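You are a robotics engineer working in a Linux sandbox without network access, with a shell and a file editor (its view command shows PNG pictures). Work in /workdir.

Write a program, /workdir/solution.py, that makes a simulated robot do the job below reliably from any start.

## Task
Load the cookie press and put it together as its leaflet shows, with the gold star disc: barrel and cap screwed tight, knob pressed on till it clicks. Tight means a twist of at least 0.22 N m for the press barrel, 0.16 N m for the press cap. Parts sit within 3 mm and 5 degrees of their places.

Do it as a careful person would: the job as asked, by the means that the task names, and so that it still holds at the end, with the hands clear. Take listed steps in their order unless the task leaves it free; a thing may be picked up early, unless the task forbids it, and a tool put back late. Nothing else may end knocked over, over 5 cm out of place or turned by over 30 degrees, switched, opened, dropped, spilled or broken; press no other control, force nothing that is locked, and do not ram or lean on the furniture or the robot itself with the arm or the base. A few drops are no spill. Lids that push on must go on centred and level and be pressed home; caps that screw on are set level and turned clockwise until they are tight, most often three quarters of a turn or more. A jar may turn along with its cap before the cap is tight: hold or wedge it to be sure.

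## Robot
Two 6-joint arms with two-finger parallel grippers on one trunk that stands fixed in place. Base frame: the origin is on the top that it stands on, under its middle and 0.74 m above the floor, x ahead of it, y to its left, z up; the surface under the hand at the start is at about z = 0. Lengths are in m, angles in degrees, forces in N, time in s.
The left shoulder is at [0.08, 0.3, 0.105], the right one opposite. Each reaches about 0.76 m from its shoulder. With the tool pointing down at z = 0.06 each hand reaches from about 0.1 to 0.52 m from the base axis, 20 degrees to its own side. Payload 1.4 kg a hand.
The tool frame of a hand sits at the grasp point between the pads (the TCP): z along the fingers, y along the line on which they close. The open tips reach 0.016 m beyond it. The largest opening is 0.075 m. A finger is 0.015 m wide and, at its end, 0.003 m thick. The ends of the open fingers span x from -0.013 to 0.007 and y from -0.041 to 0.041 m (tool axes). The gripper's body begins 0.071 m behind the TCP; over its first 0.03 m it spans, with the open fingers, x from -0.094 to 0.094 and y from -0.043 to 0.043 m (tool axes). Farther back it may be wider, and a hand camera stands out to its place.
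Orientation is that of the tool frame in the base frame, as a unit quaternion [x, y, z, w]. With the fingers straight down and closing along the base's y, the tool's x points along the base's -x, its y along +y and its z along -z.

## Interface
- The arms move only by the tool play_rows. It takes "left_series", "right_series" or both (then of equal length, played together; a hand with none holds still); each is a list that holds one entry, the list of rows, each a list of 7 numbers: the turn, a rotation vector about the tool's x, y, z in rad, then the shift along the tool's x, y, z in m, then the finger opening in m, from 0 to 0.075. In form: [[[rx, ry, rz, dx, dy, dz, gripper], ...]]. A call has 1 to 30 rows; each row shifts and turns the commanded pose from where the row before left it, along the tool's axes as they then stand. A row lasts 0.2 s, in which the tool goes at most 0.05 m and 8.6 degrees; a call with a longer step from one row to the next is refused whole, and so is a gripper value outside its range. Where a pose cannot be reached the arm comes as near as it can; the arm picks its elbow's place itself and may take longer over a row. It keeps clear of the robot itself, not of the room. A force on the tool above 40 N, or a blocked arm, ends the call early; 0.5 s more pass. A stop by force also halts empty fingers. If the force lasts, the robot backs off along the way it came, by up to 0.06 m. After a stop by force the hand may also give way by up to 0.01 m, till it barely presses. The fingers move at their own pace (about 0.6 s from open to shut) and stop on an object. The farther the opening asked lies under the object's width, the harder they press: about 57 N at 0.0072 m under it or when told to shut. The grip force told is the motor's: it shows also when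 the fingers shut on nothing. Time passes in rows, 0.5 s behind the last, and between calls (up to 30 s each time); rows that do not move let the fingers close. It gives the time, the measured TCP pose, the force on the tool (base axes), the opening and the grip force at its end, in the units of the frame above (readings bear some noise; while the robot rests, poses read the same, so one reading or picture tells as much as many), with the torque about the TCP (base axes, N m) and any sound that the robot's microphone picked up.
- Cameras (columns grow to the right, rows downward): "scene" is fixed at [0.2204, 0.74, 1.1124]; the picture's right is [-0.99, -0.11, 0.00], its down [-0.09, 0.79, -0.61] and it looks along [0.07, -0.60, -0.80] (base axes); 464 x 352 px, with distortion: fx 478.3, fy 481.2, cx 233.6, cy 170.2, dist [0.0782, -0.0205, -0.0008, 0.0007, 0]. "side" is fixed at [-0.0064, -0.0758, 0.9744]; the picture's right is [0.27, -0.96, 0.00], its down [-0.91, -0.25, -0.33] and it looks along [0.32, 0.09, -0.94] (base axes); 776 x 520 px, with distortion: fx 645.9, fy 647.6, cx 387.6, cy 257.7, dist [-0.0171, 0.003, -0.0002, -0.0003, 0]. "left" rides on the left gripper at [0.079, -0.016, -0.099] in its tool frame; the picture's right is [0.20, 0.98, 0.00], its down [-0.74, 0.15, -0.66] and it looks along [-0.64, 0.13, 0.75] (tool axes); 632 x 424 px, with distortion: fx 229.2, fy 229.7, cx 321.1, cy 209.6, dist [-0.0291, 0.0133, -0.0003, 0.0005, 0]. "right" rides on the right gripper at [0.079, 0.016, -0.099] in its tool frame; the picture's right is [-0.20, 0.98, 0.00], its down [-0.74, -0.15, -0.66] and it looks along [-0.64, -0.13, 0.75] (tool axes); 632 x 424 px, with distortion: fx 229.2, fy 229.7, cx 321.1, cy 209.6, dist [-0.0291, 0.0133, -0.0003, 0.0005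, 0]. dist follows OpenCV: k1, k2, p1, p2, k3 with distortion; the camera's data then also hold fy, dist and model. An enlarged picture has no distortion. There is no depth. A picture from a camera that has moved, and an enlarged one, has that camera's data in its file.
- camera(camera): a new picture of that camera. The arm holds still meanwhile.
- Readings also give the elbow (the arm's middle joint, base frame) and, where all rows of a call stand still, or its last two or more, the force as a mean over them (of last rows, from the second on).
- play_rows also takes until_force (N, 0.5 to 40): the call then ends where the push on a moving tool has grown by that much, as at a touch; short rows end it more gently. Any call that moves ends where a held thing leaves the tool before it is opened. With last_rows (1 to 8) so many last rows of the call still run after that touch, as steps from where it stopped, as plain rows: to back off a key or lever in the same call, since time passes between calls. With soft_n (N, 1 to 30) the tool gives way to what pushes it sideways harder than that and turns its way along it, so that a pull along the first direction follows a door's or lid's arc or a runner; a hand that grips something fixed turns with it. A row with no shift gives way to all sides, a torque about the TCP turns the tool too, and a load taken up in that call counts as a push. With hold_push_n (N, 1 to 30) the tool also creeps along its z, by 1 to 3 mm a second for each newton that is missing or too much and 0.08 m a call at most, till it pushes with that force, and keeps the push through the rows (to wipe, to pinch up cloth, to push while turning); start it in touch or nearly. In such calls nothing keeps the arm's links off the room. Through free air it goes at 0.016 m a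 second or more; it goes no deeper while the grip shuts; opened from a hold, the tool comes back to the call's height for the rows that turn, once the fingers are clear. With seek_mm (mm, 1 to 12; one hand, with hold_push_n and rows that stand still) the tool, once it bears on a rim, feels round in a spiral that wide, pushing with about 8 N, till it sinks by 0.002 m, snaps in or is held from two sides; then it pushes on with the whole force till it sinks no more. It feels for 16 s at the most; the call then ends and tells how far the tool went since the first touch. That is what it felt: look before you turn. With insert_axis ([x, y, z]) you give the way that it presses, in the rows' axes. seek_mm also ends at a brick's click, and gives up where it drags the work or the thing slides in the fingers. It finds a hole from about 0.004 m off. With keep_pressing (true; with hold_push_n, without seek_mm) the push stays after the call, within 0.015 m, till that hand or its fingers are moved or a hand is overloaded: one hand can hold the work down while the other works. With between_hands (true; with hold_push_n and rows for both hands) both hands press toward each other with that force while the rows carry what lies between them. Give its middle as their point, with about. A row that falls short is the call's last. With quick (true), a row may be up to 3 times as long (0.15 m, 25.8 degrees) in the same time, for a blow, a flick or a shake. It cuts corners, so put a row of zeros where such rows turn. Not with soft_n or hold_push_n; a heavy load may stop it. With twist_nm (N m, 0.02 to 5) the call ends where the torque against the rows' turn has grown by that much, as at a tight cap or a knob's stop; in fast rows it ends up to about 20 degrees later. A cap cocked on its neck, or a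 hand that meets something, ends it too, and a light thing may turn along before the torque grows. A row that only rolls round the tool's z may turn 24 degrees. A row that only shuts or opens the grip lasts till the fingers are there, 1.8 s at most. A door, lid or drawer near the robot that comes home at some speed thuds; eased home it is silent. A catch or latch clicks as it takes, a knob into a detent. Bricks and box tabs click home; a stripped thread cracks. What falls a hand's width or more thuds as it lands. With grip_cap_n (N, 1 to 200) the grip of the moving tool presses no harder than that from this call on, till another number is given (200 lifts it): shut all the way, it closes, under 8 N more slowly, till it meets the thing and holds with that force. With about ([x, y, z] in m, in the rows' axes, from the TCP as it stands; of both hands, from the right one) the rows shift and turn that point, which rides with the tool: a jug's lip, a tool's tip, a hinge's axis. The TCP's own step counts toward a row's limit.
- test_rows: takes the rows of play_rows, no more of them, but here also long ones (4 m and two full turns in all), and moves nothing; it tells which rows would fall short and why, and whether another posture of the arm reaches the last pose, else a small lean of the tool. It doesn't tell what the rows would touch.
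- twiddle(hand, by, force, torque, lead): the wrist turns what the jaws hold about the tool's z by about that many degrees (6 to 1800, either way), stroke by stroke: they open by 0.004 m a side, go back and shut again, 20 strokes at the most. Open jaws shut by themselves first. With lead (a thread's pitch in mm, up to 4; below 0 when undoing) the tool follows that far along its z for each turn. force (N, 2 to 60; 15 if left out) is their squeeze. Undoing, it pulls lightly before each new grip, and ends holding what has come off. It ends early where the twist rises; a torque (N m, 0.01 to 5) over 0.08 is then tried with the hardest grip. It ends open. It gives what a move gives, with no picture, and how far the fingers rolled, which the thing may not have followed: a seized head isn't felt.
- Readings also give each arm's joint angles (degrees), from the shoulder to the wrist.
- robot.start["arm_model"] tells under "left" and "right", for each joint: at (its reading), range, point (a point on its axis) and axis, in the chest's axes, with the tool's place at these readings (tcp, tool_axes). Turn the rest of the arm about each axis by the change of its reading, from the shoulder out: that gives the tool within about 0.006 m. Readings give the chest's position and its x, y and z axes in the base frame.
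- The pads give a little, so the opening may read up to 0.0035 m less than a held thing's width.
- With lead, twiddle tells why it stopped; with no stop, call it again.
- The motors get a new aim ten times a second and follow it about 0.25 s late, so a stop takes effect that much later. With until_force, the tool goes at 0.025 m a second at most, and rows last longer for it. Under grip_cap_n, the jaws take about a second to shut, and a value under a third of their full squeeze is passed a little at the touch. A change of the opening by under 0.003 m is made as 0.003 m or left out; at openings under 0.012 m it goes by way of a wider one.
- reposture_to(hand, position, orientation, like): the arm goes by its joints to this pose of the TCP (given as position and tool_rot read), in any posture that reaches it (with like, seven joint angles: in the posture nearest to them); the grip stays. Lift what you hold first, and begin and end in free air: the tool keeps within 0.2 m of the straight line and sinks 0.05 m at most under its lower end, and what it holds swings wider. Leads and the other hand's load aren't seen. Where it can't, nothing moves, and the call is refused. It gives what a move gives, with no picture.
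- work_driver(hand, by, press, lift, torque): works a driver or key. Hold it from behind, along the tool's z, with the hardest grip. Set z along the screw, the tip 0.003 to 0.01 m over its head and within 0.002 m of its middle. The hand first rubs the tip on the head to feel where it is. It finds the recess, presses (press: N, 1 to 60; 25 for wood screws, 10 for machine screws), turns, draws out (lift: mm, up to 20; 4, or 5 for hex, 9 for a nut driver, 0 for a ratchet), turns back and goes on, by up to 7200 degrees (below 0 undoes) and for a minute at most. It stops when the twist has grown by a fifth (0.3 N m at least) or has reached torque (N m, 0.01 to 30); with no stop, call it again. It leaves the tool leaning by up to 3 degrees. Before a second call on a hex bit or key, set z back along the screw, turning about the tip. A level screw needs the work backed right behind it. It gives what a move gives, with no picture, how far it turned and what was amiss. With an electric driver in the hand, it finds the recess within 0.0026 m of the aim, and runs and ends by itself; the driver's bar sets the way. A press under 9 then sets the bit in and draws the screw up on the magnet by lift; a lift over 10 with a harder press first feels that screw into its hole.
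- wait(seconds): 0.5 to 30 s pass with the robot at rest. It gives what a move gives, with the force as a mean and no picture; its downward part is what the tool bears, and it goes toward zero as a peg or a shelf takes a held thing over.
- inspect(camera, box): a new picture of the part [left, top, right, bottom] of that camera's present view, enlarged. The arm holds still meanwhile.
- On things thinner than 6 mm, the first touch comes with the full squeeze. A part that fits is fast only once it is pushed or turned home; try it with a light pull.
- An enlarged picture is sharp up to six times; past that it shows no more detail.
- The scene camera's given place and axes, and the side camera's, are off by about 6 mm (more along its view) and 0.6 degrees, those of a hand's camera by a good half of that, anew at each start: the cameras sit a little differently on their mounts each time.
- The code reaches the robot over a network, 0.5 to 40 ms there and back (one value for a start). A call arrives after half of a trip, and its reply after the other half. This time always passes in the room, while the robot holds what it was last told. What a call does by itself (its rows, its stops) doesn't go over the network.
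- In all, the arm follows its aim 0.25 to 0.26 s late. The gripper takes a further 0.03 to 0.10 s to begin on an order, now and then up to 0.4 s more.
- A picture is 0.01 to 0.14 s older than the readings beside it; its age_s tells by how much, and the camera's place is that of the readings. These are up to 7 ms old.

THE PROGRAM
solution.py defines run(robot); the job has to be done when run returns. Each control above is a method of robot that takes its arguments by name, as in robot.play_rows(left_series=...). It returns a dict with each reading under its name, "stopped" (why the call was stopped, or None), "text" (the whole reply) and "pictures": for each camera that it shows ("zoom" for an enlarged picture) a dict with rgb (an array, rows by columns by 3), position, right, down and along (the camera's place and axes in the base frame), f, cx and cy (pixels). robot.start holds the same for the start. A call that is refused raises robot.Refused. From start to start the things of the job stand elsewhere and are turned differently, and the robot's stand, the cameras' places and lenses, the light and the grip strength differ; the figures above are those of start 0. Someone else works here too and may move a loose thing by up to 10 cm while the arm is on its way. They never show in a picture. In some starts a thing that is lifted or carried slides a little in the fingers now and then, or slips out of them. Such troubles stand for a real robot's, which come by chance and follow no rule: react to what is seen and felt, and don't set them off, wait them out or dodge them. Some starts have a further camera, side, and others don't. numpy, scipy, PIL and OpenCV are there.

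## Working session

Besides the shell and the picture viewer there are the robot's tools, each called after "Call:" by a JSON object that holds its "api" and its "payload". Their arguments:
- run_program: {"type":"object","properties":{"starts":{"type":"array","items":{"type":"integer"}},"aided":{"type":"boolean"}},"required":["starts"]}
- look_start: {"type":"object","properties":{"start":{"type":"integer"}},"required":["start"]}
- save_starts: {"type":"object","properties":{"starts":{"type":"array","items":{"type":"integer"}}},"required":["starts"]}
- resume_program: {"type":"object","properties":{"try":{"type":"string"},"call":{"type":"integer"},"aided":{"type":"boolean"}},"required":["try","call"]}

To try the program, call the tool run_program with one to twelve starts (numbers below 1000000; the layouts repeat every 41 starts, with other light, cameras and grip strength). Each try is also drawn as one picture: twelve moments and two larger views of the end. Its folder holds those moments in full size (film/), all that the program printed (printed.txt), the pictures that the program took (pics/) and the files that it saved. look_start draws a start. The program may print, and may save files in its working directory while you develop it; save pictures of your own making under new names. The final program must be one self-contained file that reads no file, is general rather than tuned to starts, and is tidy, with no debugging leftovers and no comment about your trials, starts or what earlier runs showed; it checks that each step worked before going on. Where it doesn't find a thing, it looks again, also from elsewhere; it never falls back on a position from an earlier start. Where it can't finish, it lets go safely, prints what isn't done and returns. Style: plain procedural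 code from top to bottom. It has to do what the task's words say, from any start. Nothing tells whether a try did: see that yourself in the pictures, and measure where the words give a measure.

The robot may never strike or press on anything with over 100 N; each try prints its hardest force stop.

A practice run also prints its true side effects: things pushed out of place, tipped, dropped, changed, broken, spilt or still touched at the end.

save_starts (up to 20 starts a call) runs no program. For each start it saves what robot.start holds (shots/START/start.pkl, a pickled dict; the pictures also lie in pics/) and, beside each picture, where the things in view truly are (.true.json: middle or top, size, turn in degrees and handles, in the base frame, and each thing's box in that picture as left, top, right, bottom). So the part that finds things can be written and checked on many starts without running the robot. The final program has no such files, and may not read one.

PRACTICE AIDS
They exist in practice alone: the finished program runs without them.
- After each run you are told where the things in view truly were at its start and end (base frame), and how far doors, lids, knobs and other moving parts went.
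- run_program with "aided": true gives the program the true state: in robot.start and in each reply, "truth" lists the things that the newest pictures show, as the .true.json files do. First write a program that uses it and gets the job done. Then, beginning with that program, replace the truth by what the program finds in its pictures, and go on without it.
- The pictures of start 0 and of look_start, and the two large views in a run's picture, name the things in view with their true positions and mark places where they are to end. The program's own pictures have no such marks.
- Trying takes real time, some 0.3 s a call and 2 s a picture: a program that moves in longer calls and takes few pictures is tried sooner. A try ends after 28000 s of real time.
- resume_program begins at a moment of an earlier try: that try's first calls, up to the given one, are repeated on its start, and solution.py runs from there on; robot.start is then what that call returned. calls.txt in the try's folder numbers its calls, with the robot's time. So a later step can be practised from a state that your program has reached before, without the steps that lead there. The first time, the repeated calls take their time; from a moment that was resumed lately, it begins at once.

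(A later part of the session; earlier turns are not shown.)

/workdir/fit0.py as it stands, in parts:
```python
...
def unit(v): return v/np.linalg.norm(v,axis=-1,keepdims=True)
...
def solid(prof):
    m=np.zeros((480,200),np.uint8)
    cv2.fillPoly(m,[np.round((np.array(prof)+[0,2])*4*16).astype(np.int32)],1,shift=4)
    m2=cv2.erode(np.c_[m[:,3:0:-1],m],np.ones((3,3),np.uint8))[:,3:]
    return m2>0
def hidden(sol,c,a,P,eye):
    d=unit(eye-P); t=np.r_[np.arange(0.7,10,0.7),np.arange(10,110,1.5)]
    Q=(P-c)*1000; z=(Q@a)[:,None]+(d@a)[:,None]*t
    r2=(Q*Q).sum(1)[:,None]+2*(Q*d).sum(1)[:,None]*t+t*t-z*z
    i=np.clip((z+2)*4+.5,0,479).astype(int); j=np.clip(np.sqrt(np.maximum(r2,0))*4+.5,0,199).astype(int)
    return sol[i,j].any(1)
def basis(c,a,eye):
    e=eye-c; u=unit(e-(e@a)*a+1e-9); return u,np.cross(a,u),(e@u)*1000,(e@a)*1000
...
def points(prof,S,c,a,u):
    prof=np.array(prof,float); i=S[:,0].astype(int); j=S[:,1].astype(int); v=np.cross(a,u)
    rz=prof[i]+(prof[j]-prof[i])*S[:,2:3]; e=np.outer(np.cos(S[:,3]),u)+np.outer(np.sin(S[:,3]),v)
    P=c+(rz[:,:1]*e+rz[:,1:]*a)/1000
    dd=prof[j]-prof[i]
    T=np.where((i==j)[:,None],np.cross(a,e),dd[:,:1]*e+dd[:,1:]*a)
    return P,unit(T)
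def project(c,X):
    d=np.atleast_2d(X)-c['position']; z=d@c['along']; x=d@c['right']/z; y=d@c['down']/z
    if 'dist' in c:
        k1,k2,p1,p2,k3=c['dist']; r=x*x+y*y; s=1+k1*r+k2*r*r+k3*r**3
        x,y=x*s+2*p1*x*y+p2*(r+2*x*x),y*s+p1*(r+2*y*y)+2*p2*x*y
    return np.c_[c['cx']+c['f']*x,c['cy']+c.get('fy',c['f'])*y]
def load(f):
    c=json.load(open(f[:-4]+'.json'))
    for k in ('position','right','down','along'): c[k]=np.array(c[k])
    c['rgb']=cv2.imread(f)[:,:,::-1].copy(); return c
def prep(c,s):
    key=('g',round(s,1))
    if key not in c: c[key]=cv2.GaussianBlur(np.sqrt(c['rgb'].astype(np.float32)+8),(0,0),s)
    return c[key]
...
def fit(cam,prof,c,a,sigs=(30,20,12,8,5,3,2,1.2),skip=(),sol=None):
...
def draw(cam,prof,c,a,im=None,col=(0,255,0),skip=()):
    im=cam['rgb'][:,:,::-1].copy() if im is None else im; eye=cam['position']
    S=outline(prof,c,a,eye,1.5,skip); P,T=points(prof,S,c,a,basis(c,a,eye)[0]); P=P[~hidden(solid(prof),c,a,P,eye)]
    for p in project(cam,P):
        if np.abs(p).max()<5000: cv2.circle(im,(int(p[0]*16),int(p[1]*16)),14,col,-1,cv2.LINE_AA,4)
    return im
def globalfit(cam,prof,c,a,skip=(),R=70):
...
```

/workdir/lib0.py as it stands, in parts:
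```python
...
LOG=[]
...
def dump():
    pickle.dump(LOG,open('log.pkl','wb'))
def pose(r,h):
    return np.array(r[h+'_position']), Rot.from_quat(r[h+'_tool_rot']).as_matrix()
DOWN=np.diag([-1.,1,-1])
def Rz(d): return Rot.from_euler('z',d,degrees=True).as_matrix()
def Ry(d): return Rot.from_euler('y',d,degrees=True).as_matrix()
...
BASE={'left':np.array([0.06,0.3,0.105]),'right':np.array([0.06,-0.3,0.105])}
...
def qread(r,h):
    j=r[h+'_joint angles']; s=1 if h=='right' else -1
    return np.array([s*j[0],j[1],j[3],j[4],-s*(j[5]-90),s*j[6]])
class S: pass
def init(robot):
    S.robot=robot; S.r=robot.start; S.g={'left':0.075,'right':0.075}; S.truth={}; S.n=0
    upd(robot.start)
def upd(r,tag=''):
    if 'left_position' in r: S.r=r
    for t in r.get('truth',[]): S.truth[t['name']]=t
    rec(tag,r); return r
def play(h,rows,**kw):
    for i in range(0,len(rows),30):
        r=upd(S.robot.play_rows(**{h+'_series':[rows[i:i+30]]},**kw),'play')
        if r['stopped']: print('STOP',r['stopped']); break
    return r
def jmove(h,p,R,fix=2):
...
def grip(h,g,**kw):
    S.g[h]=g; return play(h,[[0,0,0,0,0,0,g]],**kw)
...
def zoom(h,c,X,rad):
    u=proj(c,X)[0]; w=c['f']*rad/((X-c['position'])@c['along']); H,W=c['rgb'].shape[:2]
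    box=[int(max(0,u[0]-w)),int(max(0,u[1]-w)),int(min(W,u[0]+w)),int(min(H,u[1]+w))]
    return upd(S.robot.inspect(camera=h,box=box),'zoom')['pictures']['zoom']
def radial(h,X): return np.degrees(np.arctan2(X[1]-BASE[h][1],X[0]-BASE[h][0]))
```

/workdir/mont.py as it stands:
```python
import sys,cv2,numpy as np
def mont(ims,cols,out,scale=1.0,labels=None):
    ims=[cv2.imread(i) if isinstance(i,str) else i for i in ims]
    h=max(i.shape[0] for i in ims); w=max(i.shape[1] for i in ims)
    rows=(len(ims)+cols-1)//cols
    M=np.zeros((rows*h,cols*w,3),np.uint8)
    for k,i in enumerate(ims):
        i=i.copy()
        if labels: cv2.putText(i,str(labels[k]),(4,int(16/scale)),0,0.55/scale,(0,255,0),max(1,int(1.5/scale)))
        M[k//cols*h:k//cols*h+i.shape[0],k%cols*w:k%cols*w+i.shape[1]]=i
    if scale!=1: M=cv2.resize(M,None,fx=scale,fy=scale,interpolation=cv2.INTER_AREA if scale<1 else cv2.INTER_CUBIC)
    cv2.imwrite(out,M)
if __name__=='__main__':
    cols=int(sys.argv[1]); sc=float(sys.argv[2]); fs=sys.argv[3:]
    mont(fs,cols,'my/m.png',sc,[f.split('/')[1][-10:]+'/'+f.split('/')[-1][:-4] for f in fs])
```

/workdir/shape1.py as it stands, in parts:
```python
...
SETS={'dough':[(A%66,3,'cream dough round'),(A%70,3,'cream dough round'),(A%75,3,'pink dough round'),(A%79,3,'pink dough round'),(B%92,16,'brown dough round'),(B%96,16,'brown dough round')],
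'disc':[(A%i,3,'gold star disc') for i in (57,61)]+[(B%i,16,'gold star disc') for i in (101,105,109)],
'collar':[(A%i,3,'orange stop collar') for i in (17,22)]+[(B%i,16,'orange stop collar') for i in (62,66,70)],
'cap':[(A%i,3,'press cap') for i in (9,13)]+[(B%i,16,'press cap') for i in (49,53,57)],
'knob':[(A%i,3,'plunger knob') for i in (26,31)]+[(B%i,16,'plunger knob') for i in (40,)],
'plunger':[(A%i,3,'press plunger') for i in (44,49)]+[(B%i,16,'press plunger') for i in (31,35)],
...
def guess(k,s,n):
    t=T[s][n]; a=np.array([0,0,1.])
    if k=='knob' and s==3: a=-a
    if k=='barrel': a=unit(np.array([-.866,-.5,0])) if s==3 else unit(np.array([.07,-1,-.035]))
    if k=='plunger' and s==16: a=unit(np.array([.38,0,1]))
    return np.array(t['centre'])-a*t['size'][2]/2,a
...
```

```bash
cd /workdir; time python3 shape1.py knob plunger foot barrel
```

```text
knob 026_zoom.png [ 3.  -6.   3.2] [-0.8 -0.9  0. ] 0.47
knob 031_zoom.png [ 2.6 -7.4  0.5] [-1.1 -1.5  0. ] 0.48
knob 040_zoom.png [-1.6 -2.9  2.9] [-0.6  0.4  0. ] 0.5
plunger 044_zoom.png [ 4.6 -8.1  4.4] [ 2.8 -4.4  0. ] 0.56
plunger 049_zoom.png [ 4.8 -8.7 -2.2] [-0.4 -2.6  0. ] 0.61
plunger 031_zoom.png [1.7 0.1 5.3] [-0.2 -3.3  0.1] 0.56
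plunger 035_zoom.png [7.  1.5 5.9] [ 1.4 -0.6 -0.5] 0.46
foot 004_zoom.png [ 1.  -7.  -1.3] [-1.5 -1.1  0. ] 0.49
foot 004_zoom.png [-6.1 10.6 -1.5] [ 2.8 -2.1  0. ] 0.32
foot 009_zoom.png [-4.4  6.7  8.1] [ 2.6 -1.5  0. ] 0.52
foot 013_zoom.png [-4.8  6.4 10.5] [ 0.3  1.8 -0. ] 0.46
foot 079_zoom.png [ -1.8 -13.8   6.2] [-3.6 -0.9  0. ] 0.51
foot 083_zoom.png [-3.  -9.4 13.8] [-2.6 -0.4  0. ] 0.48
barrel 035_zoom.png [ 1.9 -2.1 -7.2] [-0.5  0.9  3.1] 0.53
barrel 040_zoom.png [-1.6 -2.9 -8.3] [-1.7  2.9  1.2] 0.6
barrel 018_zoom.png [-2.   1.4  8.9] [5.  0.3 1.2] 0.51
barrel 022_zoom.png [-0.5  3.7  1.9] [2.9 0.2 1. ] 0.52
barrel 027_zoom.png [0.5 1.7 6.5] [2.4 0.1 2.3] 0.52
real	0m17.989s
user	0m17.973s
sys	0m0.192s
```

View /workdir/my/m.png

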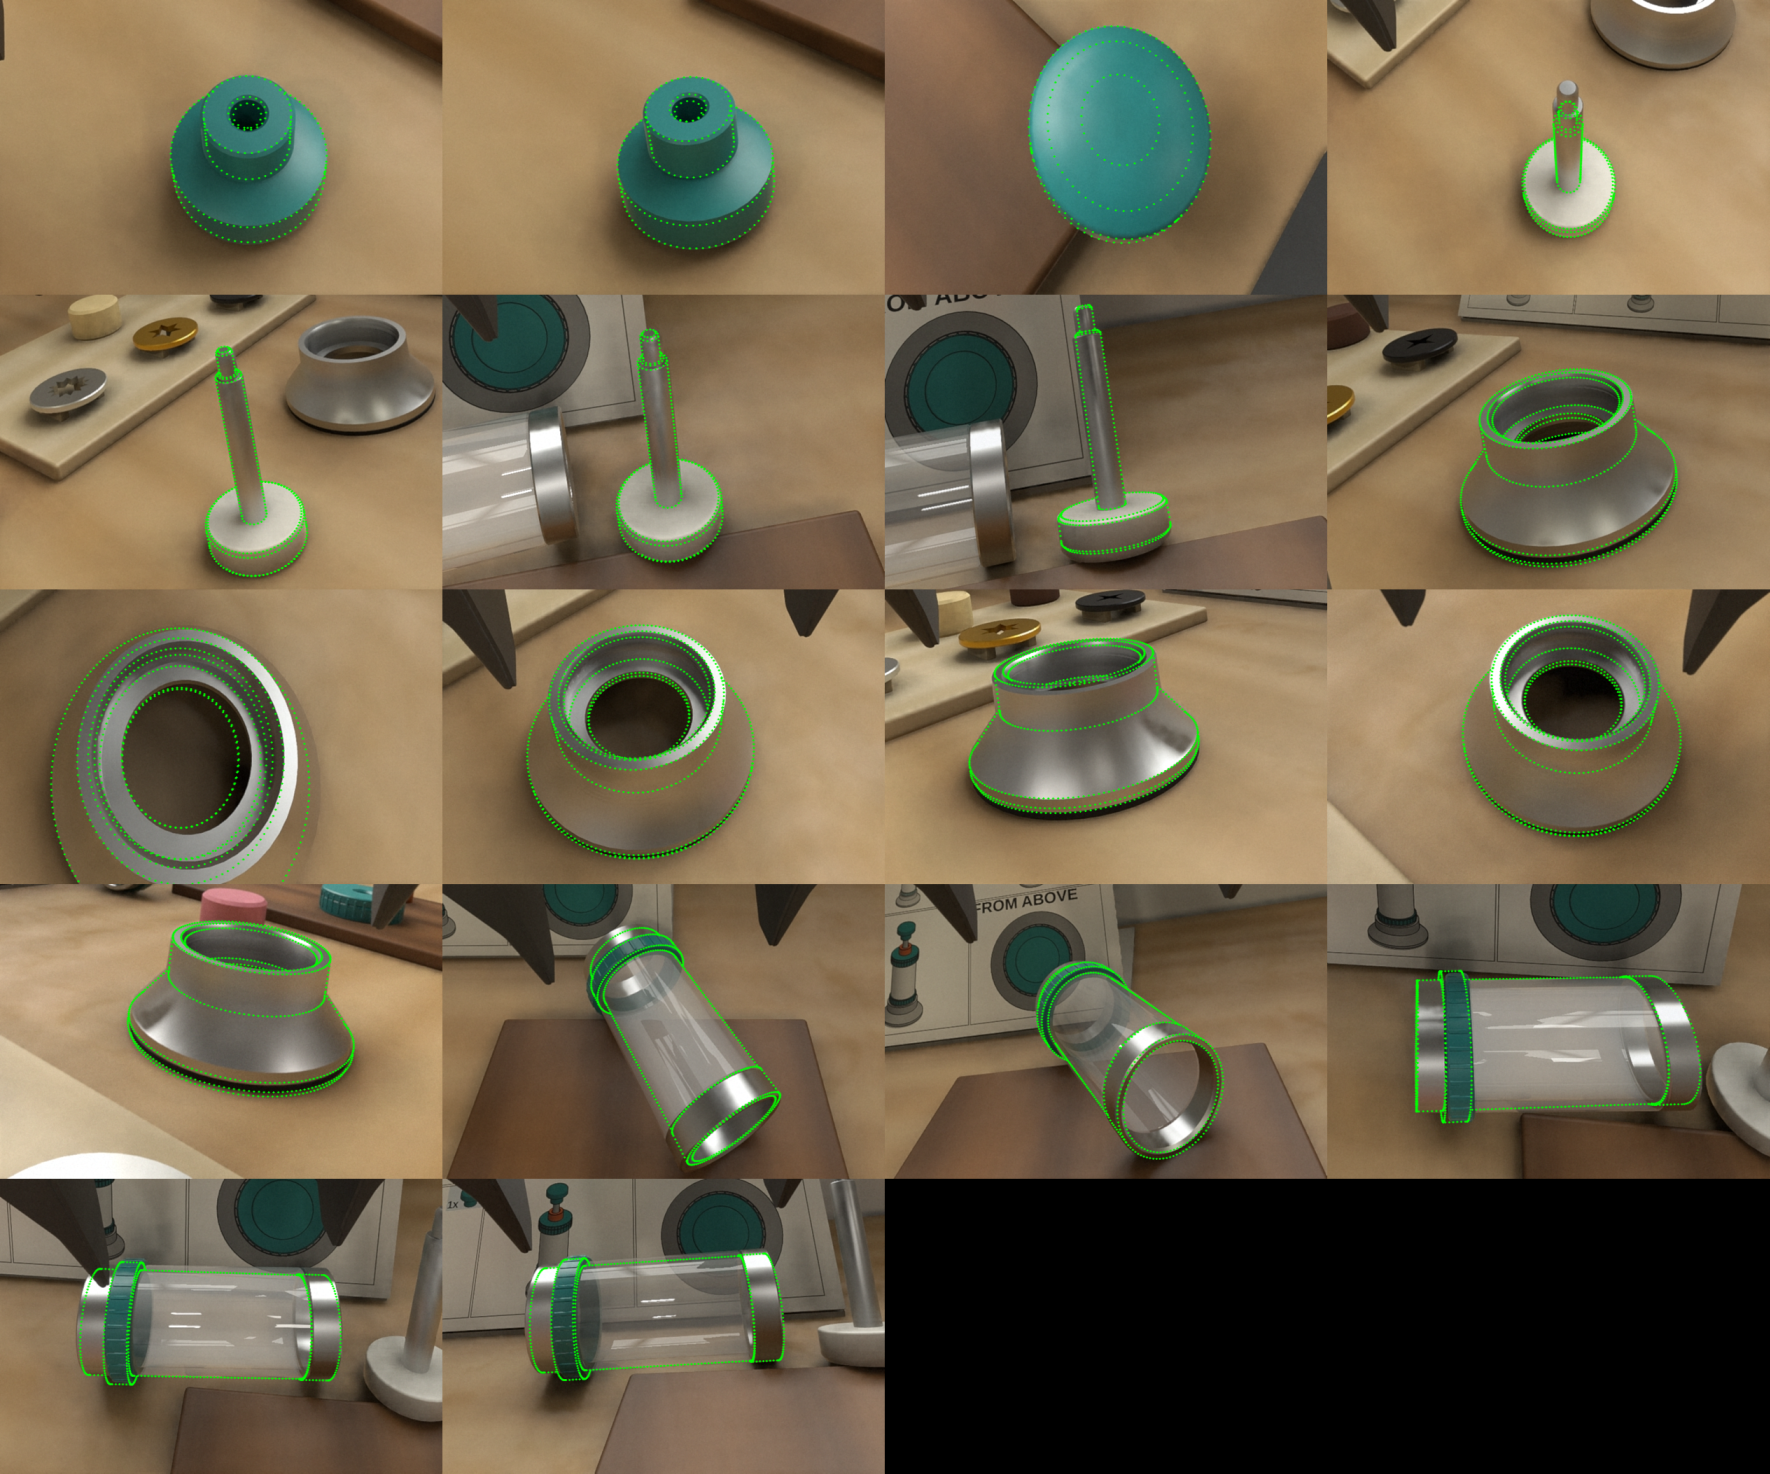

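```bash
cd /workdir; cat > shape2.py <<'EOF'
from shape1 import *
from scipy.optimize import least_squares
# parametrised profiles: (function, initial, edges to skip)
M={
'dough':(lambda c,d,h:[(0,0),(19.5-c,0),(19.5,d),(19.5,h-d),(19.5-c,h),(0,h)],[1.5,1.5,24],()),
'disc':(lambda h,c:[(0,0),(23,0),(23,h-c),(23-c,h),(0,h)],[4,0.3],()),
'collar':(lambda h,c,a,b,d:[(a,0),(13-c,0),(13,c),(13,h-c),(13-c,h),(a,h),(b,h-d),(b,d)],[14,.6,7.2,5.7,1.5],()),
'cap':(lambda h,R,c,a,b,d,e:[(24,0),(R,0),(R,h-c),(27,h),(a,h),(b,h-d),(b,h-e),(24,h-e)],[16,28,.8,7.2,5.7,1.5,4],()),
'knob':(lambda a,b,r,z1,z2,z3,d:[(a,0),(r,0),(r,z1),(19,z2),(19,z3),(15,28),(8,29.5),(0,30),(0,12),(b,12),(b,d)],[4.3,3.2,10,12,16.5,25,1.1],(5,6,9)),
'plunger':(lambda c,h,r,z,p,H,d:[(0,0),(20-c,0),(20,c),(20,h-c),(20-c,h),(r,h),(r,z-d),(r-d,z),(p,z),(p,H-.8),(p-.8,H),(0,H)],[1,10,5,72,3,83,.8],()),
'foot':(lambda r0,z0,z1,z2,R,a,b,d,zl,rh,rn:[(36,0),(r0,0),(r0,z0),(41,z0),(41,z1),(rn,z2),(R,34),(a,34),(b,34-d),(b,zl),(rh,zl),(rh,zl-2)],[40,2,5,20,28.5,25.5,24,1.5,20,17.5,28.5],(0,2,5,11)),
'barrel':(lambda ri,r0,z1,z2,R,r1,z3,r2:[(ri,0),(r0,0),(r0,z1),(R,z1),(R,z2),(r1,z2),(r1,z3),(r2,z3),(r2,105),(ri,105)],[21,23.2,10,19,26.5,23,93,23.4],(6,)),
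}
if __name__=='__main__':
  ims=[]
  for k in sys.argv[1:]:
    fn,x,skip=M[k]; x=np.array(x,float)
    cams=[(load(f),*guess(k,s,n)) for f,s,n in SETS[k]]
    for rep in range(2):
        F=[globalfit(c,fn(*x),c0,a0,skip) for c,c0,a0 in cams]
        for sig in (5,4,3,3,2,2,1.5,1.5):
            F=[fit(c[0],fn(*x),f[0],f[1],(sig,),skip) for c,f in zip(cams,F)]
            top=max(f[2] for f in F); G=[i for i,f in enumerate(F) if f[2]>.7*top]
            def res(y):
                pr=fn(*y[:len(x)]); o=[(y[:len(x)]-x)*3]
                for j,i in enumerate(G):
                    c,a,_,(S,u,U,n,w)=F[i]; d=y[len(x)+5*j:][:5]; v=np.cross(a,u); R=Rot.from_rotvec(np.radians(d[3]*u+d[4]*v))
                    P,_=points(pr,S,c+d[:3]*1e-3,R.apply(a),R.apply(u)); o.append(((project(cams[i][0],P)-U)*n).sum(1)*np.sqrt(w))
                return np.concatenate(o)
            y=least_squares(res,np.r_[x,np.zeros(5*len(G))],max_nfev=4,diff_step=None).x; x=y[:len(x)]
            for j,i in enumerate(G):
                c,a,s,r=F[i]; d=y[len(x)+5*j:][:5]; u=r[1]; F[i]=(c+d[:3]*1e-3,Rot.from_rotvec(np.radians(d[3]*u+d[4]*np.cross(a,u))).apply(a),s,r)
        print(k,x.round(2),[round(float(f[2]),2) for f in F])
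    for (c,c0,a0),f in zip(cams,F): print('    ',((f[0]-c0)*1000).round(1),np.degrees(np.cross(a0,f[1])).round(1))
    ims+=[draw(c[0],fn(*x),f[0],f[1],skip=skip)[::-1,::-1].copy() for c,f in zip(cams,F)]
  mont(ims,3,'my/m.png',0.8)
EOF
(python3 shape2.py dough disc collar cap > my/a.txt &  sleep 1; python3 shape2.py knob plunger barrel > my/b.txt; wait); cat my/a.txt my/b.txt; python3 shape2.py foot
```

```text
dough [ 1.9   2.02 24.09] [0.74, 0.86, 0.81, 0.86, 0.83, 0.84]
dough [ 1.9   2.02 24.09] [0.74, 0.86, 0.81, 0.86, 0.83, 0.84]
     [-4.6  1.7  1.4] [ 0.8 -1.8  0. ]
     [-4.3  0.6  4.9] [ 0.6 -1.9  0. ]
     [-4.8 -5.   4. ] [-1.5 -1.5  0. ]
     [-3.4 -4.8  6.3] [-1.6 -1.6  0. ]
     [ 6.9 -5.8  0.3] [-1.1 -1.4  0. ]
     [ 5.7 -5.7  8.6] [-0.8 -1.4  0. ]
disc [4.05 0.01] [0.89, 0.92, 0.87, 0.88, 0.84]
disc [4.05 0.  ] [0.89, 0.92, 0.9, 0.89, 0.85]
     [-3.4 -3.1 -0.5] [-0.  -1.9  0. ]
     [-0.9 -1.8  3.7] [-0.2 -1.9  0. ]
     [  2.8 -10.2  -0.7] [-2.1 -1.6  0. ]
     [  3.8 -12.4  -0.5] [-1.9 -0.7  0. ]
     [  4.  -13.3   9.1] [-1.6 -0.8  0. ]
collar [14.05  0.7   7.64  6.12  1.5 ] [0.92, 0.88, 0.86, 0.9, 0.9]
collar [14.05  0.7   7.64  6.12  1.5 ] [0.92, 0.88, 0.86, 0.9, 0.9]
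     [-1.9 -4.1  1.6] [-1.4  1.4  0. ]
     [-1.2 -3.6 -4.2] [-2.5  0.9  0. ]
     [-0.2  0.7  2.2] [-0.9 -0.6  0. ]
     [-0.1 -0.2  4.2] [-0.5 -0.6  0. ]
     [-0.7 -0.3  5.1] [-0.3 -0.6  0. ]
cap [15.   27.62  0.79  7.38  5.86  1.47  4.07] [0.9, 0.91, 0.81, 0.93, 0.93]
cap [14.99 27.63  0.79  7.39  5.88  1.47  4.09] [0.91, 0.91, 0.82, 0.93, 0.94]
     [-2.5 -6.1  7.7] [-1.5  1.1  0. ]
     [-4.8 -6.7 -0.3] [-2.6  0.4  0. ]
     [-1.4  3.5  8.7] [ 0.2 -1.6  0. ]
     [-3.6  1.9  9.4] [ 0.1 -0.8  0. ]
     [-4.5  1.2 10.3] [ 0.4 -0.8  0. ]
knob [ 4.1   4.1  11.   10.96 15.51 25.08  0.03] [0.82, 0.86, 0.89]
knob [ 4.1   4.1  11.04 10.66 15.45 24.97  0.03] [0.84, 0.88, 0.89]
     [ 3.5 -5.7  1.4] [-1.5  0.2  0. ]
     [ 4.1 -6.1 -2.1] [-1.8 -0.1  0. ]
     [-1.5 -3.1  2.8] [-1.1  0.1  0. ]
plunger [2.000e-02 1.016e+01 5.510e+00 7.183e+01 3.760e+00 8.301e+01 2.100e-01] [0.73, 0.86, 0.83, 0.78]
plunger [2.000e-02 1.024e+01 5.530e+00 7.206e+01 3.730e+00 8.325e+01 2.400e-01] [0.89, 0.86, 0.82, 0.78]
     [ 5.4 -7.6 -0. ] [-1.5  0.2  0. ]
     [ 8.2 -4.9 -6.6] [-2.  -1.1  0. ]
     [ 3.8 -0.3 -0. ] [ 0.2 -1.1 -0.1]
     [5.6 1.8 5.9] [ 1.  -1.7 -0.4]
barrel [21.38 22.83 11.45 21.01 25.56 22.37 93.19 22.97] [0.61, 0.73, 0.58, 0.6, 0.6]
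barrel [20.96 22.35 11.76 21.59 24.99 22.04 92.87 22.45] [0.62, 0.73, 0.74, 0.65, 0.65]
     [-0.2 -1.3 -0.4] [-0.3  0.6  3.3]
     [-5.6 -2.7 -3.8] [-1.2  2.1  1.3]
     [-2.5  1.1  2.5] [ 0.8  0.1 -0.3]
     [-2.2  4.   3.2] [ 0.4  0.  -0. ]
     [-0.2  2.2  5.8] [ 1.1  0.1 -0.2]
foot [38.91  1.66  3.89 21.47 29.04 25.51 24.23  1.35 19.89 18.62 29.51] [0.75, 0.74, 0.73, 0.59, 0.73, 0.74]
foot [39.1   1.58  3.79 21.61 29.05 25.53 24.25  1.35 19.91 18.62 29.39] [0.76, 0.73, 0.73, 0.77, 0.73, 0.75]
     [ 1.5 -6.8 -1.8] [-2.  -0.8  0. ]
     [-5.7  8.3  6.3] [ 1.8 -1.1  0. ]
     [-4.1  7.   7.3] [ 2.1 -0.9  0. ]
     [-6.3  4.5 10.6] [ 2.2  0.5 -0. ]
     [ -1.6 -14.1   5.5] [-3.  -0.6  0. ]
     [ -2.1 -10.8  13.3] [-2.5 -0.4  0. ]
```

View /workdir/my/m.png

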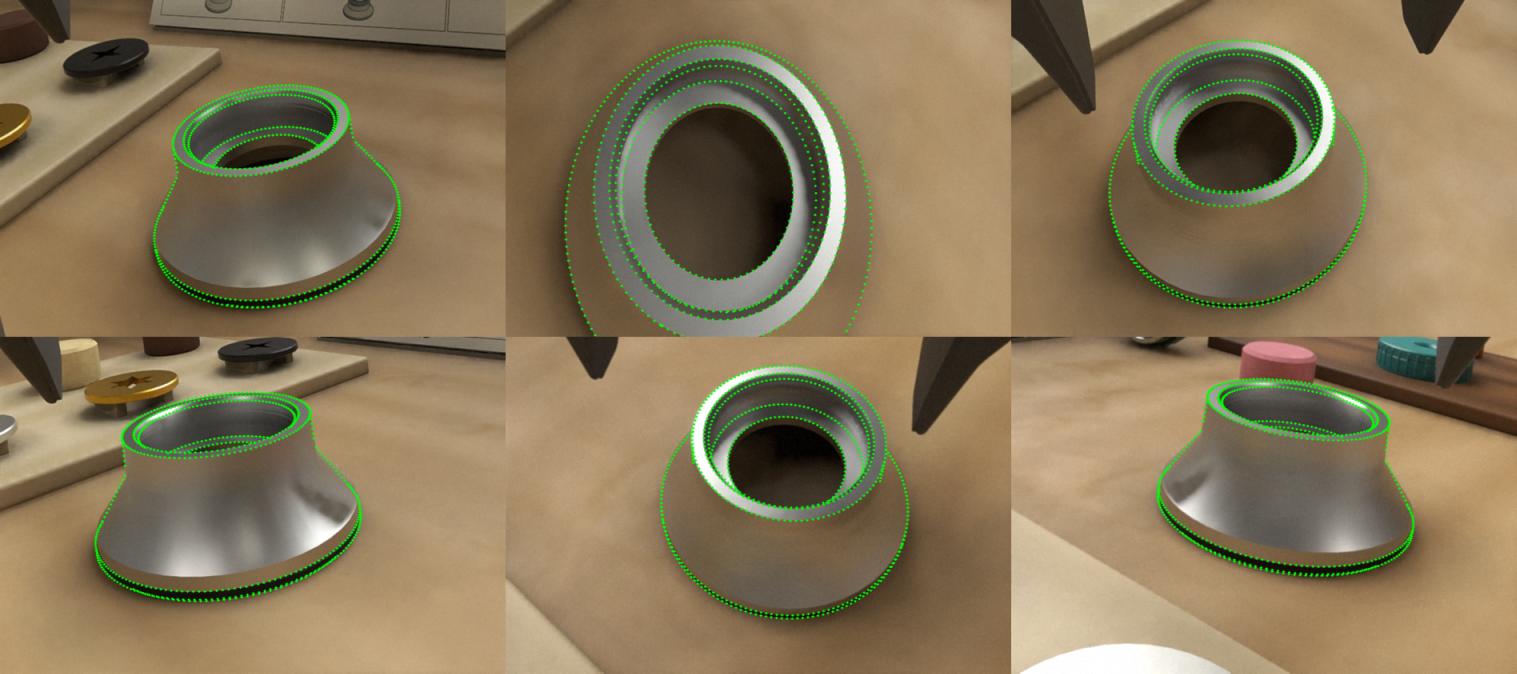

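```bash
cd /workdir; cat > emap.py <<'EOF'
from fit0 import *
def emap(items,prof,rr,zz,sc=14):
    """items: (cam,c,a). mean oriented edge energy over visible parts of circles (r,z)"""
    rs=np.arange(*rr,0.2); zs=np.arange(*zz,0.2); E=np.zeros((len(zs),len(rs))); N=E+1e-6
    th=np.arange(72)*2*np.pi/72; sol=solid(prof)
    sol=cv2.erode(np.c_[sol[:,6:0:-1],sol].astype(np.uint8),np.ones((5,5),np.uint8))[:,6:]>0
    for cam,c,a in items:
        g=prep(cam,0.9); gx=cv2.Sobel(g,-1,1,0)/8*2.2; gy=cv2.Sobel(g,-1,0,1)/8*2.2; eye=cam['position']
        u,v,_,_=basis(c,a,eye); e=np.outer(np.cos(th),u)+np.outer(np.sin(th),v); t3=np.tile(np.cross(a,e),(len(rs),1))
        for i,z in enumerate(zs):
            P=(c+(rs[:,None,None]*e+z*a)/1000).reshape(-1,3); U=project(cam,P); t=unit(project(cam,P+t3*1e-4)-U)
            if i%3==0: vis=np.repeat((~hidden(sol,c,a,P.reshape(len(rs),72,3)[::3].reshape(-1,3),eye)).reshape(-1,72),3,0)[:len(rs)]
            x,y=U[:,0].astype(np.float32)[None],U[:,1].astype(np.float32)[None]
            X=cv2.remap(gx,x,y,1)[0]; Y=cv2.remap(gy,x,y,1)[0]
            m=np.linalg.norm(-X*t[:,1:]+Y*t[:,:1],axis=1); m=(m*m/(m*m+.6**2)).reshape(len(rs),72)
            E[i]+=(m*vis).sum(1); N[i]+=vis.sum(1)
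    E=E/(N+20); 
    from scipy.ndimage import maximum_filter
    pk=np.argwhere((E==maximum_filter(E,5))&(E>0.3)); pk=sorted(pk,key=lambda p:-E[tuple(p)])[:22]
    print([(round(float(rs[j]),1),round(float(zs[i]),1),round(float(E[i,j]),2)) for i,j in pk])
    im=cv2.applyColorMap(np.uint8(np.clip(E*300,0,255)),cv2.COLORMAP_INFERNO)[::-1]; im=cv2.resize(im,None,fx=sc/5,fy=sc/5)
    f=lambda r,z:(int((r-rr[0]+.1)*sc),int((zz[1]-z-.1)*sc))
    for r,z in prof: cv2.circle(im,f(r,z),3,(0,255,0),1)
    for r in range(int(rr[0])//5*5,int(rr[1]),5): cv2.putText(im,str(r),(f(r,0)[0]-5,12),0,.4,(255,255,255))
    for z in range(int(zz[0])//5*5,int(zz[1]),5): cv2.putText(im,str(z),(0,f(0,z)[1]+4),0,.4,(255,255,255))
    return im
if __name__=='__main__':
    from shape1 import *
    ims=[]
    for k,prof,skip,rr,zz in [('foot',[(36,0),(39,0),(39,1.6),(41,1.6),(41,5),(29.4,21.6),(29,34),(25.5,34),(24.25,32.65),(24.25,20),(18.6,20),(18.6,18)],(0,1,2,3,4,5,11),(15,45),(-3,37)),
        ('barrel',[(21.5,0),(23.5,0),(23.5,12),(26.7,12),(26.7,21),(23.2,21),(23.2,93),(23.6,93),(23.6,105),(21.5,105)],(6,),(16,31),(-4,110))]:
        it=[]
        for f,s,n in SETS[k]:
            cam=load(f); F=globalfit(cam,prof,*guess(k,s,n),skip); it.append((cam,F[0],F[1])); print(round(F[2],2),end=' ')
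        if k=='barrel':
            ims+=[emap(it,prof,rr,(-4,30),20),emap(it,prof,rr,(80,110),20)]
            ims+=[cv2.resize(draw(i[0],prof,i[1],i[2]),None,fx=1.0,fy=1.0) for i in it[1:4:2]]
        else: ims.append(emap(it,prof,rr,zz,17))
    ims=[ims[0],np.vstack([ims[3],ims[4]])]+ims[1:3]
    H=max(i.shape[0] for i in ims); cv2.imwrite('my/m.png',np.hstack([cv2.copyMakeBorder(i,0,H-i.shape[0],0,5,0) for i in ims]))
EOF
python3 emap.py
```

```text
0.73 0.74 0.71 0.75 0.72 0.73 [(18.6, 20.2, 0.85), (18.6, 16.0, 0.85), (40.4, 1.2, 0.83), (40.4, 3.4, 0.82), (25.6, 34.0, 0.82), (29.0, 34.0, 0.81), (37.6, -1.2, 0.72), (25.8, 32.8, 0.72), (20.6, 12.8, 0.66), (24.4, 8.2, 0.63), (25.6, 7.0, 0.62), (18.4, 22.0, 0.61), (40.4, 7.4, 0.6), (34.0, -3.0, 0.6), (26.2, 6.4, 0.6), (35.2, -3.0, 0.59), (27.4, 4.6, 0.58), (26.8, 5.2, 0.57), (20.2, 17.8, 0.57), (28.6, 3.4, 0.57), (28.0, 4.0, 0.57), (22.0, 11.2, 0.57)]
0.61 0.65 0.59 0.59 0.61 [(26.4, 12.0, 0.78), (24.2, 11.2, 0.75), (23.4, 11.0, 0.74), (24.0, 22.2, 0.74), (26.0, 21.8, 0.71), (23.8, -0.2, 0.6), (25.4, 20.0, 0.56), (20.0, 11.8, 0.56), (24.8, 20.2, 0.56), (20.8, 21.6, 0.53), (20.6, 11.6, 0.53), (22.0, 21.4, 0.52), (21.4, 11.0, 0.52), (17.0, 11.0, 0.46), (19.4, 22.2, 0.45), (17.8, 22.6, 0.45), (20.6, 10.4, 0.44), (17.2, 23.0, 0.44), (16.6, 23.0, 0.42), (21.8, -1.4, 0.42), (21.2, -1.6, 0.41), (16.6, 12.2, 0.41)]
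[(23.6, 92.8, 0.67), (23.8, 104.8, 0.64), (22.0, 105.0, 0.63), (24.2, 94.0, 0.63), (20.4, 103.6, 0.51), (20.8, 93.8, 0.5), (20.2, 94.0, 0.49), (21.2, 93.0, 0.48), (22.0, 104.0, 0.44), (19.6, 95.2, 0.43), (22.6, 94.4, 0.42), (17.6, 96.6, 0.4), (18.8, 96.2, 0.39), (17.2, 106.8, 0.38), (18.4, 106.0, 0.37), (16.6, 107.0, 0.37), (18.8, 106.6, 0.36), (17.4, 98.0, 0.36), (22.2, 101.6, 0.34), (16.4, 98.0, 0.33)]
```

View /workdir/my/m.png

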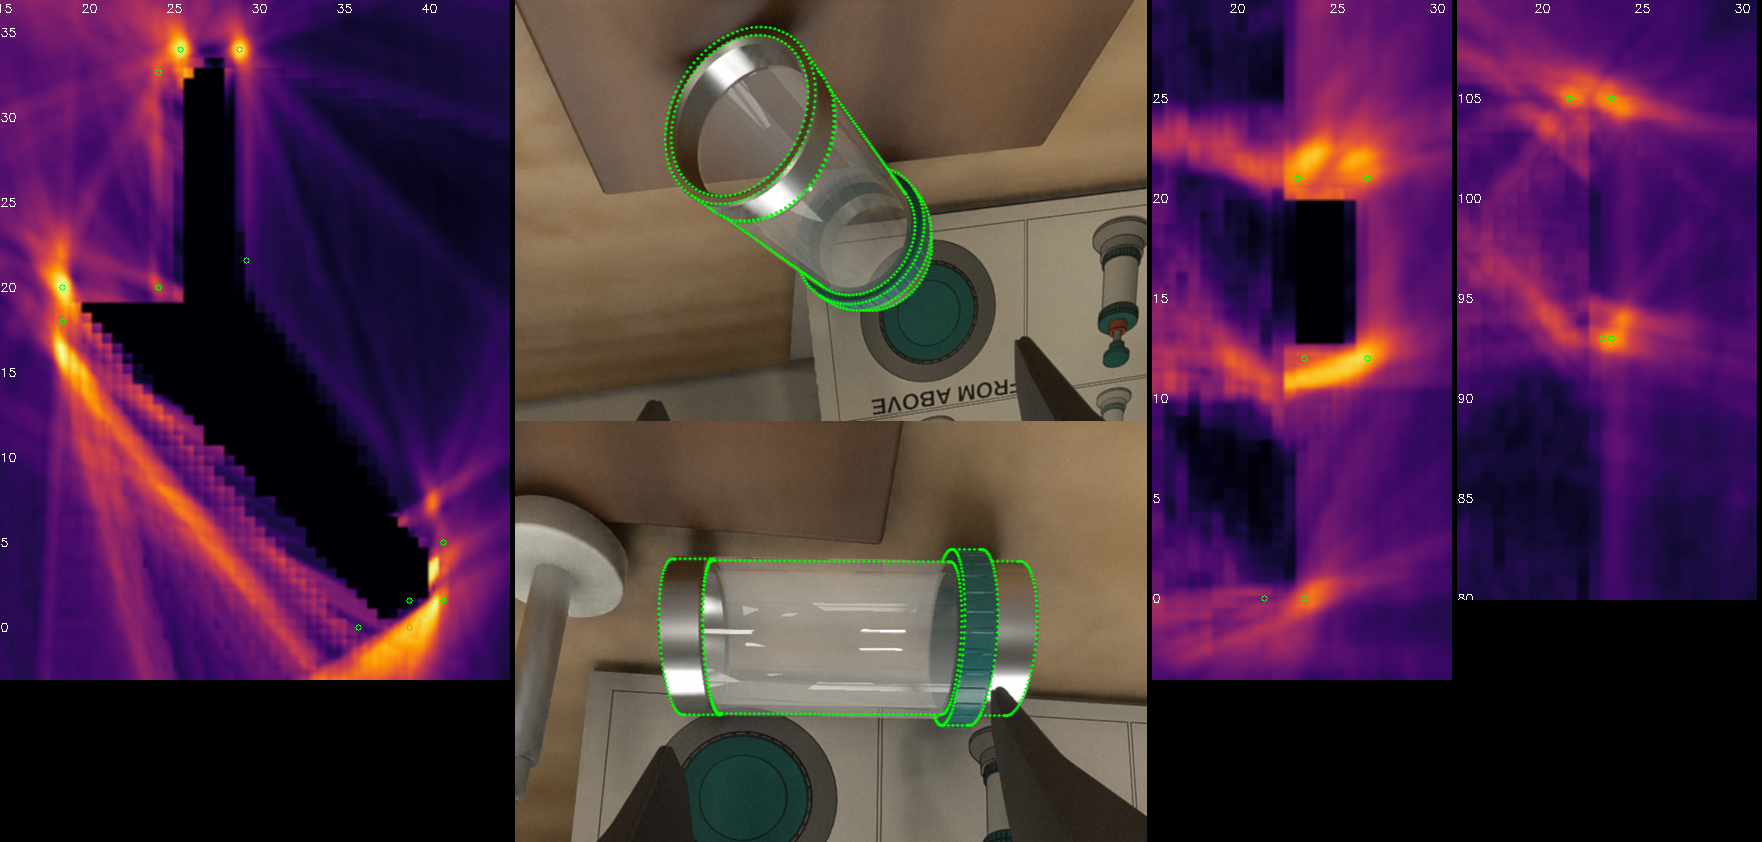

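```bash
cd /workdir
cat > e3.py <<'EOF'
def run(robot):
    init(robot); h='right'
    X=np.array(S.truth['press cap']['centre'])
    R=Rz(radial(h,X))@Ry(-5)@DOWN; p=X-R[:,2]*0.05
    jmove(h,p,R,fix=1); c=cam(h)
    def look(t):
        pp,RR=pose(S.r,h); c2=dict(c); 
        zoom(h,cam0(h),X,0.045); LOG[-1]['name']=t; LOG[-1]['q']=qread(S.r,h); LOG[-1]['pose']=(pp,RR); LOG[-1]['f']=S.r[h+'_ft_force']
    def cam0(h):
        pp,RR=pose(S.r,h); M=RR@R0.T
        return dict(c,position=pp+M@(c['position']-p0),right=M@c['right'],down=M@c['down'],along=M@c['along'])
    p0,R0=pose(S.r,h)
    look('0'); look('0b')
    for ax in (3,4,5,0,1,2):
        for sg in (1,-1):
            row=[0.]*6+[0.075]; row[ax]=sg*(0.015 if ax>2 else 0.12)
            play(h,[row]); look(f'out{ax}{sg:+d}')
            row[ax]*=-1; play(h,[row]); look(f'back{ax}{sg:+d}')
    jmove(h,BASE[h]+[0.25,0,0.1],Ry(-20)@DOWN)
    for h in ('right','left'):
      for g in (0.075,0.045,0.02,0.0):
        grip(h,g); print(S.r[h+'_finger_gap']); upd(robot.inspect(camera=h,box=[160,130,480,344]),'fing'); LOG[-1]['g']=S.r[h+'_finger_gap']; LOG[-1]['pose']=pose(S.r,h)
    dump()
EOF
cat lib0.py e3.py > solution.py
```

```text
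(no output)
```

Call:
{"api": "run_program", "payload": {"starts": [2], "aided": true}}

```text
start 2: the program ran to its end; ended at 31 s after 72 calls; force stops 0; side effects: none; picture: runs/007_start2/film.png
truly, at the start (base frame, m): cookie press foot middle [0.338, 0.023, 0.017], turned 29.0 degrees; gold star disc middle [0.355, 0.18, 0.02], turned -90.0 degrees; brown dough round middle [0.278, 0.331, 0.012], turned 26.0 degrees; cream dough round middle [0.335, 0.269, 0.022], turned 82.0 degrees; pink dough round middle [0.466, 0.102, 0.012], turned -94.0 degrees; press plunger middle [0.325, -0.327, 0.042], turned -161.0 degrees; orange stop collar middle [0.35, -0.23, 0.017], turned -90.0 degrees; press barrel middle [0.451, -0.303, 0.026], turned 6.0 degrees; press cap middle [0.384, -0.142, 0.018], turned -113.0 degrees; plunger knob middle [0.18, -0.115, 0.015], turned -31.0 degrees; dough board middle [0.355, 0.22, 0.009], turned -90.0 degrees; black cross disc middle [0.437, 0.18, 0.02], turned -90.0 degrees; press parts board middle [0.355, -0.18, 0.005], turned -90.0 degrees; silver sun disc middle [0.273, 0.18, 0.02], turned -90.0 degrees; cookie press leaflet middle [0.61, 0.012, 0.133], turned -88.0 degrees
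truly, at the end (base frame, m): cookie press foot middle [0.338, 0.023, 0.017], turned 29.0 degrees; gold star disc middle [0.355, 0.18, 0.02], turned -90.0 degrees; brown dough round middle [0.278, 0.331, 0.012], turned 26.0 degrees; cream dough round middle [0.335, 0.269, 0.022], turned 82.0 degrees; pink dough round middle [0.466, 0.102, 0.012], turned -94.0 degrees; press plunger middle [0.325, -0.327, 0.042], turned -161.0 degrees; orange stop collar middle [0.35, -0.23, 0.017], turned -90.0 degrees; press barrel middle [0.451, -0.303, 0.026], turned 6.0 degrees; press cap middle [0.384, -0.142, 0.018], turned -113.0 degrees; plunger knob middle [0.18, -0.115, 0.015], turned -31.0 degrees; dough board middle [0.355, 0.22, 0.009], turned -90.0 degrees; black cross disc middle [0.437, 0.18, 0.02], turned -90.0 degrees; silver sun disc middle [0.273, 0.18, 0.02], turned -90.0 degrees; press parts board middle [0.355, -0.18, 0.005], turned -90.0 degrees; cookie press leaflet middle [0.61, 0.012, 0.133], turned -88.0 degrees
0.075
0.045
0.0199
0.0
0.075
0.045
0.0199
0.0
```

```bash
cd /workdir; cat > a3.py <<'EOF'
from fit0 import *
from mont import mont
np.set_printoptions(precision=2,suppress=True,linewidth=200)
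D='runs/007_start2/'
L=pickle.load(open(D+'log.pkl','rb')); Z=[l for l in L if 'zoom' in l['pictures']]; fs=sorted(glob.glob(D+'pics/*zoom.png'))
prof=[(24,0),(27.8,0),(28.45,.6),(28.45,15.2),(27.8,16),(7.6,16),(6.06,14.5),(6.06,11.8),(24,11.8)]
c0=np.array([.384,-.142,.010]); a0=np.array([0,0,1.]); c=None
for l,f in zip(Z,fs):
    if l['tag']!='zoom': continue
    cam=load(f); F=globalfit(cam,prof,c0,a0,(0,1)) if c is None else fit(cam,prof,c,a,skip=(0,1)); c,a=F[:2]
    print(l['name'].ljust(8),(c+a*.016-c0-a0*.016)*1000,np.degrees(np.cross(a0,a))[:2],round(F[2],2),l['q'],l['f'])
mont(fs[-8:],4,'my/m.png',0.7)
EOF
python3 a3.py
```

```text
0        [-1.46 -4.45 -3.04] [-0.96  2.42] 0.82 [26.  24.4 87.4 63.4 -0.  -0.1] [5.8, 2.2, 0.8]
0b       [-1.5  -4.44 -2.99] [-0.95  2.45] 0.82 [26.  24.4 87.4 63.4 -0.  -0.1] [5.8, 2.2, 0.8]
out3+1   [-0.72 -5.46 -4.01] [-0.89  2.42] 0.86 [25.8 21.  92.5 61.7  0.1 -0.2] [3.9, 1.7, 0.8]
back3+1  [-1.01 -5.35 -3.7 ] [-0.92  2.59] 0.83 [25.8 23.6 88.  63.   0.1 -0.1] [-3.5, -1.1, 0.2]
out3-1   [-1.06 -5.42 -2.9 ] [-1.06  2.68] 0.81 [25.8 27.1 82.9 64.8  0.1 -0.1] [-6.1, -2.7, -2.3]
back3-1  [-0.95 -4.73 -3.17] [-0.95  2.48] 0.82 [25.9 24.4 87.5 63.2  0.1 -0.1] [3.5, 1.1, 1.2]
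out4+1   [-1.12 -4.84 -3.26] [-0.97  2.49] 0.83 [28.  24.4 87.6 63.2 -0.1  1.9] [1.7, 0.6, -0.5]
back4+1  [-0.7  -5.68 -3.12] [-0.93  2.52] 0.83 [26.2 24.4 87.5 63.2 -0.1  0.2] [1.7, 1.6, -0.4]
out4-1   [-0.79 -5.28 -2.83] [-0.83  2.63] 0.79 [23.7 24.3 87.5 63.2 -0.1 -2.2] [5.6, 2.8, 0.5]
back4-1  [-1.39 -4.38 -3.28] [-0.93  2.53] 0.82 [25.7 24.2 87.6 63.2 -0.1 -0.3] [1.4, 1.2, 1.3]
out5+1   [-1.   -4.03 -3.67] [-0.91  2.57] 0.82 [25.8 24.3 89.9 60.3 -0.1 -0.1] [-0.1, -0.3, 0.7]
back5+1  [-1.38 -4.12 -3.05] [-0.92  2.55] 0.83 [26.  24.3 87.9 63.1 -0.1  0. ] [-3.7, -2.5, -0.8]
out5-1   [-1.73 -4.57 -2.78] [-0.92  2.54] 0.85 [26.  23.9 85.2 66.2 -0.1  0. ] [-0.1, 0.1, -1.2]
back5-1  [-1.44 -4.34 -3.71] [-0.86  2.61] 0.83 [26.  24.  87.1 63.4 -0.1  0. ] [0.1, 0.1, 0.8]
out0+1   [-0.61 -5.69 -3.49] [-1.11  2.35] 0.84 [28.8 24.1 87.4 63.5 -7.2  3.1] [3.2, 1.6, 1.7]
back0+1  [-0.61 -5.52 -3.32] [-0.78  2.54] 0.83 [26.1 24.2 87.6 63.1 -0.5  0.1] [2.5, 1.4, 0.7]
out0-1   [-1.95 -3.55 -3.12] [-0.57  2.89] 0.79 [23.2 24.3 87.5 63.5  6.7 -2.9] [-4.7, -2.1, -2.0]
back0-1  [-1.   -4.4  -3.01] [-0.92  2.4 ] 0.82 [25.8 24.1 87.7 63.1 -0.1 -0.1] [6.0, 1.8, 1.1]
out1+1   [-2.04 -4.66 -1.98] [-1.06  2.79] 0.79 [25.8 30.2 79.4 71.9 -0.1  0. ] [-4.6, -2.4, -1.5]
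back1+1  [-1.33 -4.16 -3.3 ] [-0.93  2.51] 0.83 [25.9 24.5 87.2 63.3 -0.1  0.1] [4.3, 2.3, 1.0]
out1-1   [-0.94 -3.97 -5.13] [-0.84  2.29] 0.86 [25.9 18.1 95.7 54.3 -0.1  0.2] [5.8, 2.4, 1.3]
back1-1  [-0.97 -5.86 -3.24] [-1.    2.66] 0.83 [25.9 23.6 88.3 62.9 -0.3  0.2] [-6.6, -2.4, -2.2]
out2+1   [-0.67 -5.68 -3.53] [-0.8   2.64] 0.82 [25.3 24.1 87.6 63.4 -0.3  6.1] [-4.5, -1.6, -0.6]
back2+1  [-1.58 -4.03 -3.46] [-0.83  2.63] 0.83 [25.7 24.  87.7 63.2 -0.2  0.2] [-0.6, 0.1, -0.1]
out2-1   [-1.37 -4.89 -3.41] [-0.96  2.53] 0.81 [26.7 24.1 87.6 63.4 -0.2 -5.6] [-2.9, -1.1, -1.2]
back2-1  [-0.43 -6.33 -3.73] [-0.94  2.57] 0.84 [26.1 24.1 87.6 63.1 -0.2  0.1] [-2.5, -1.5, -1.8]
```

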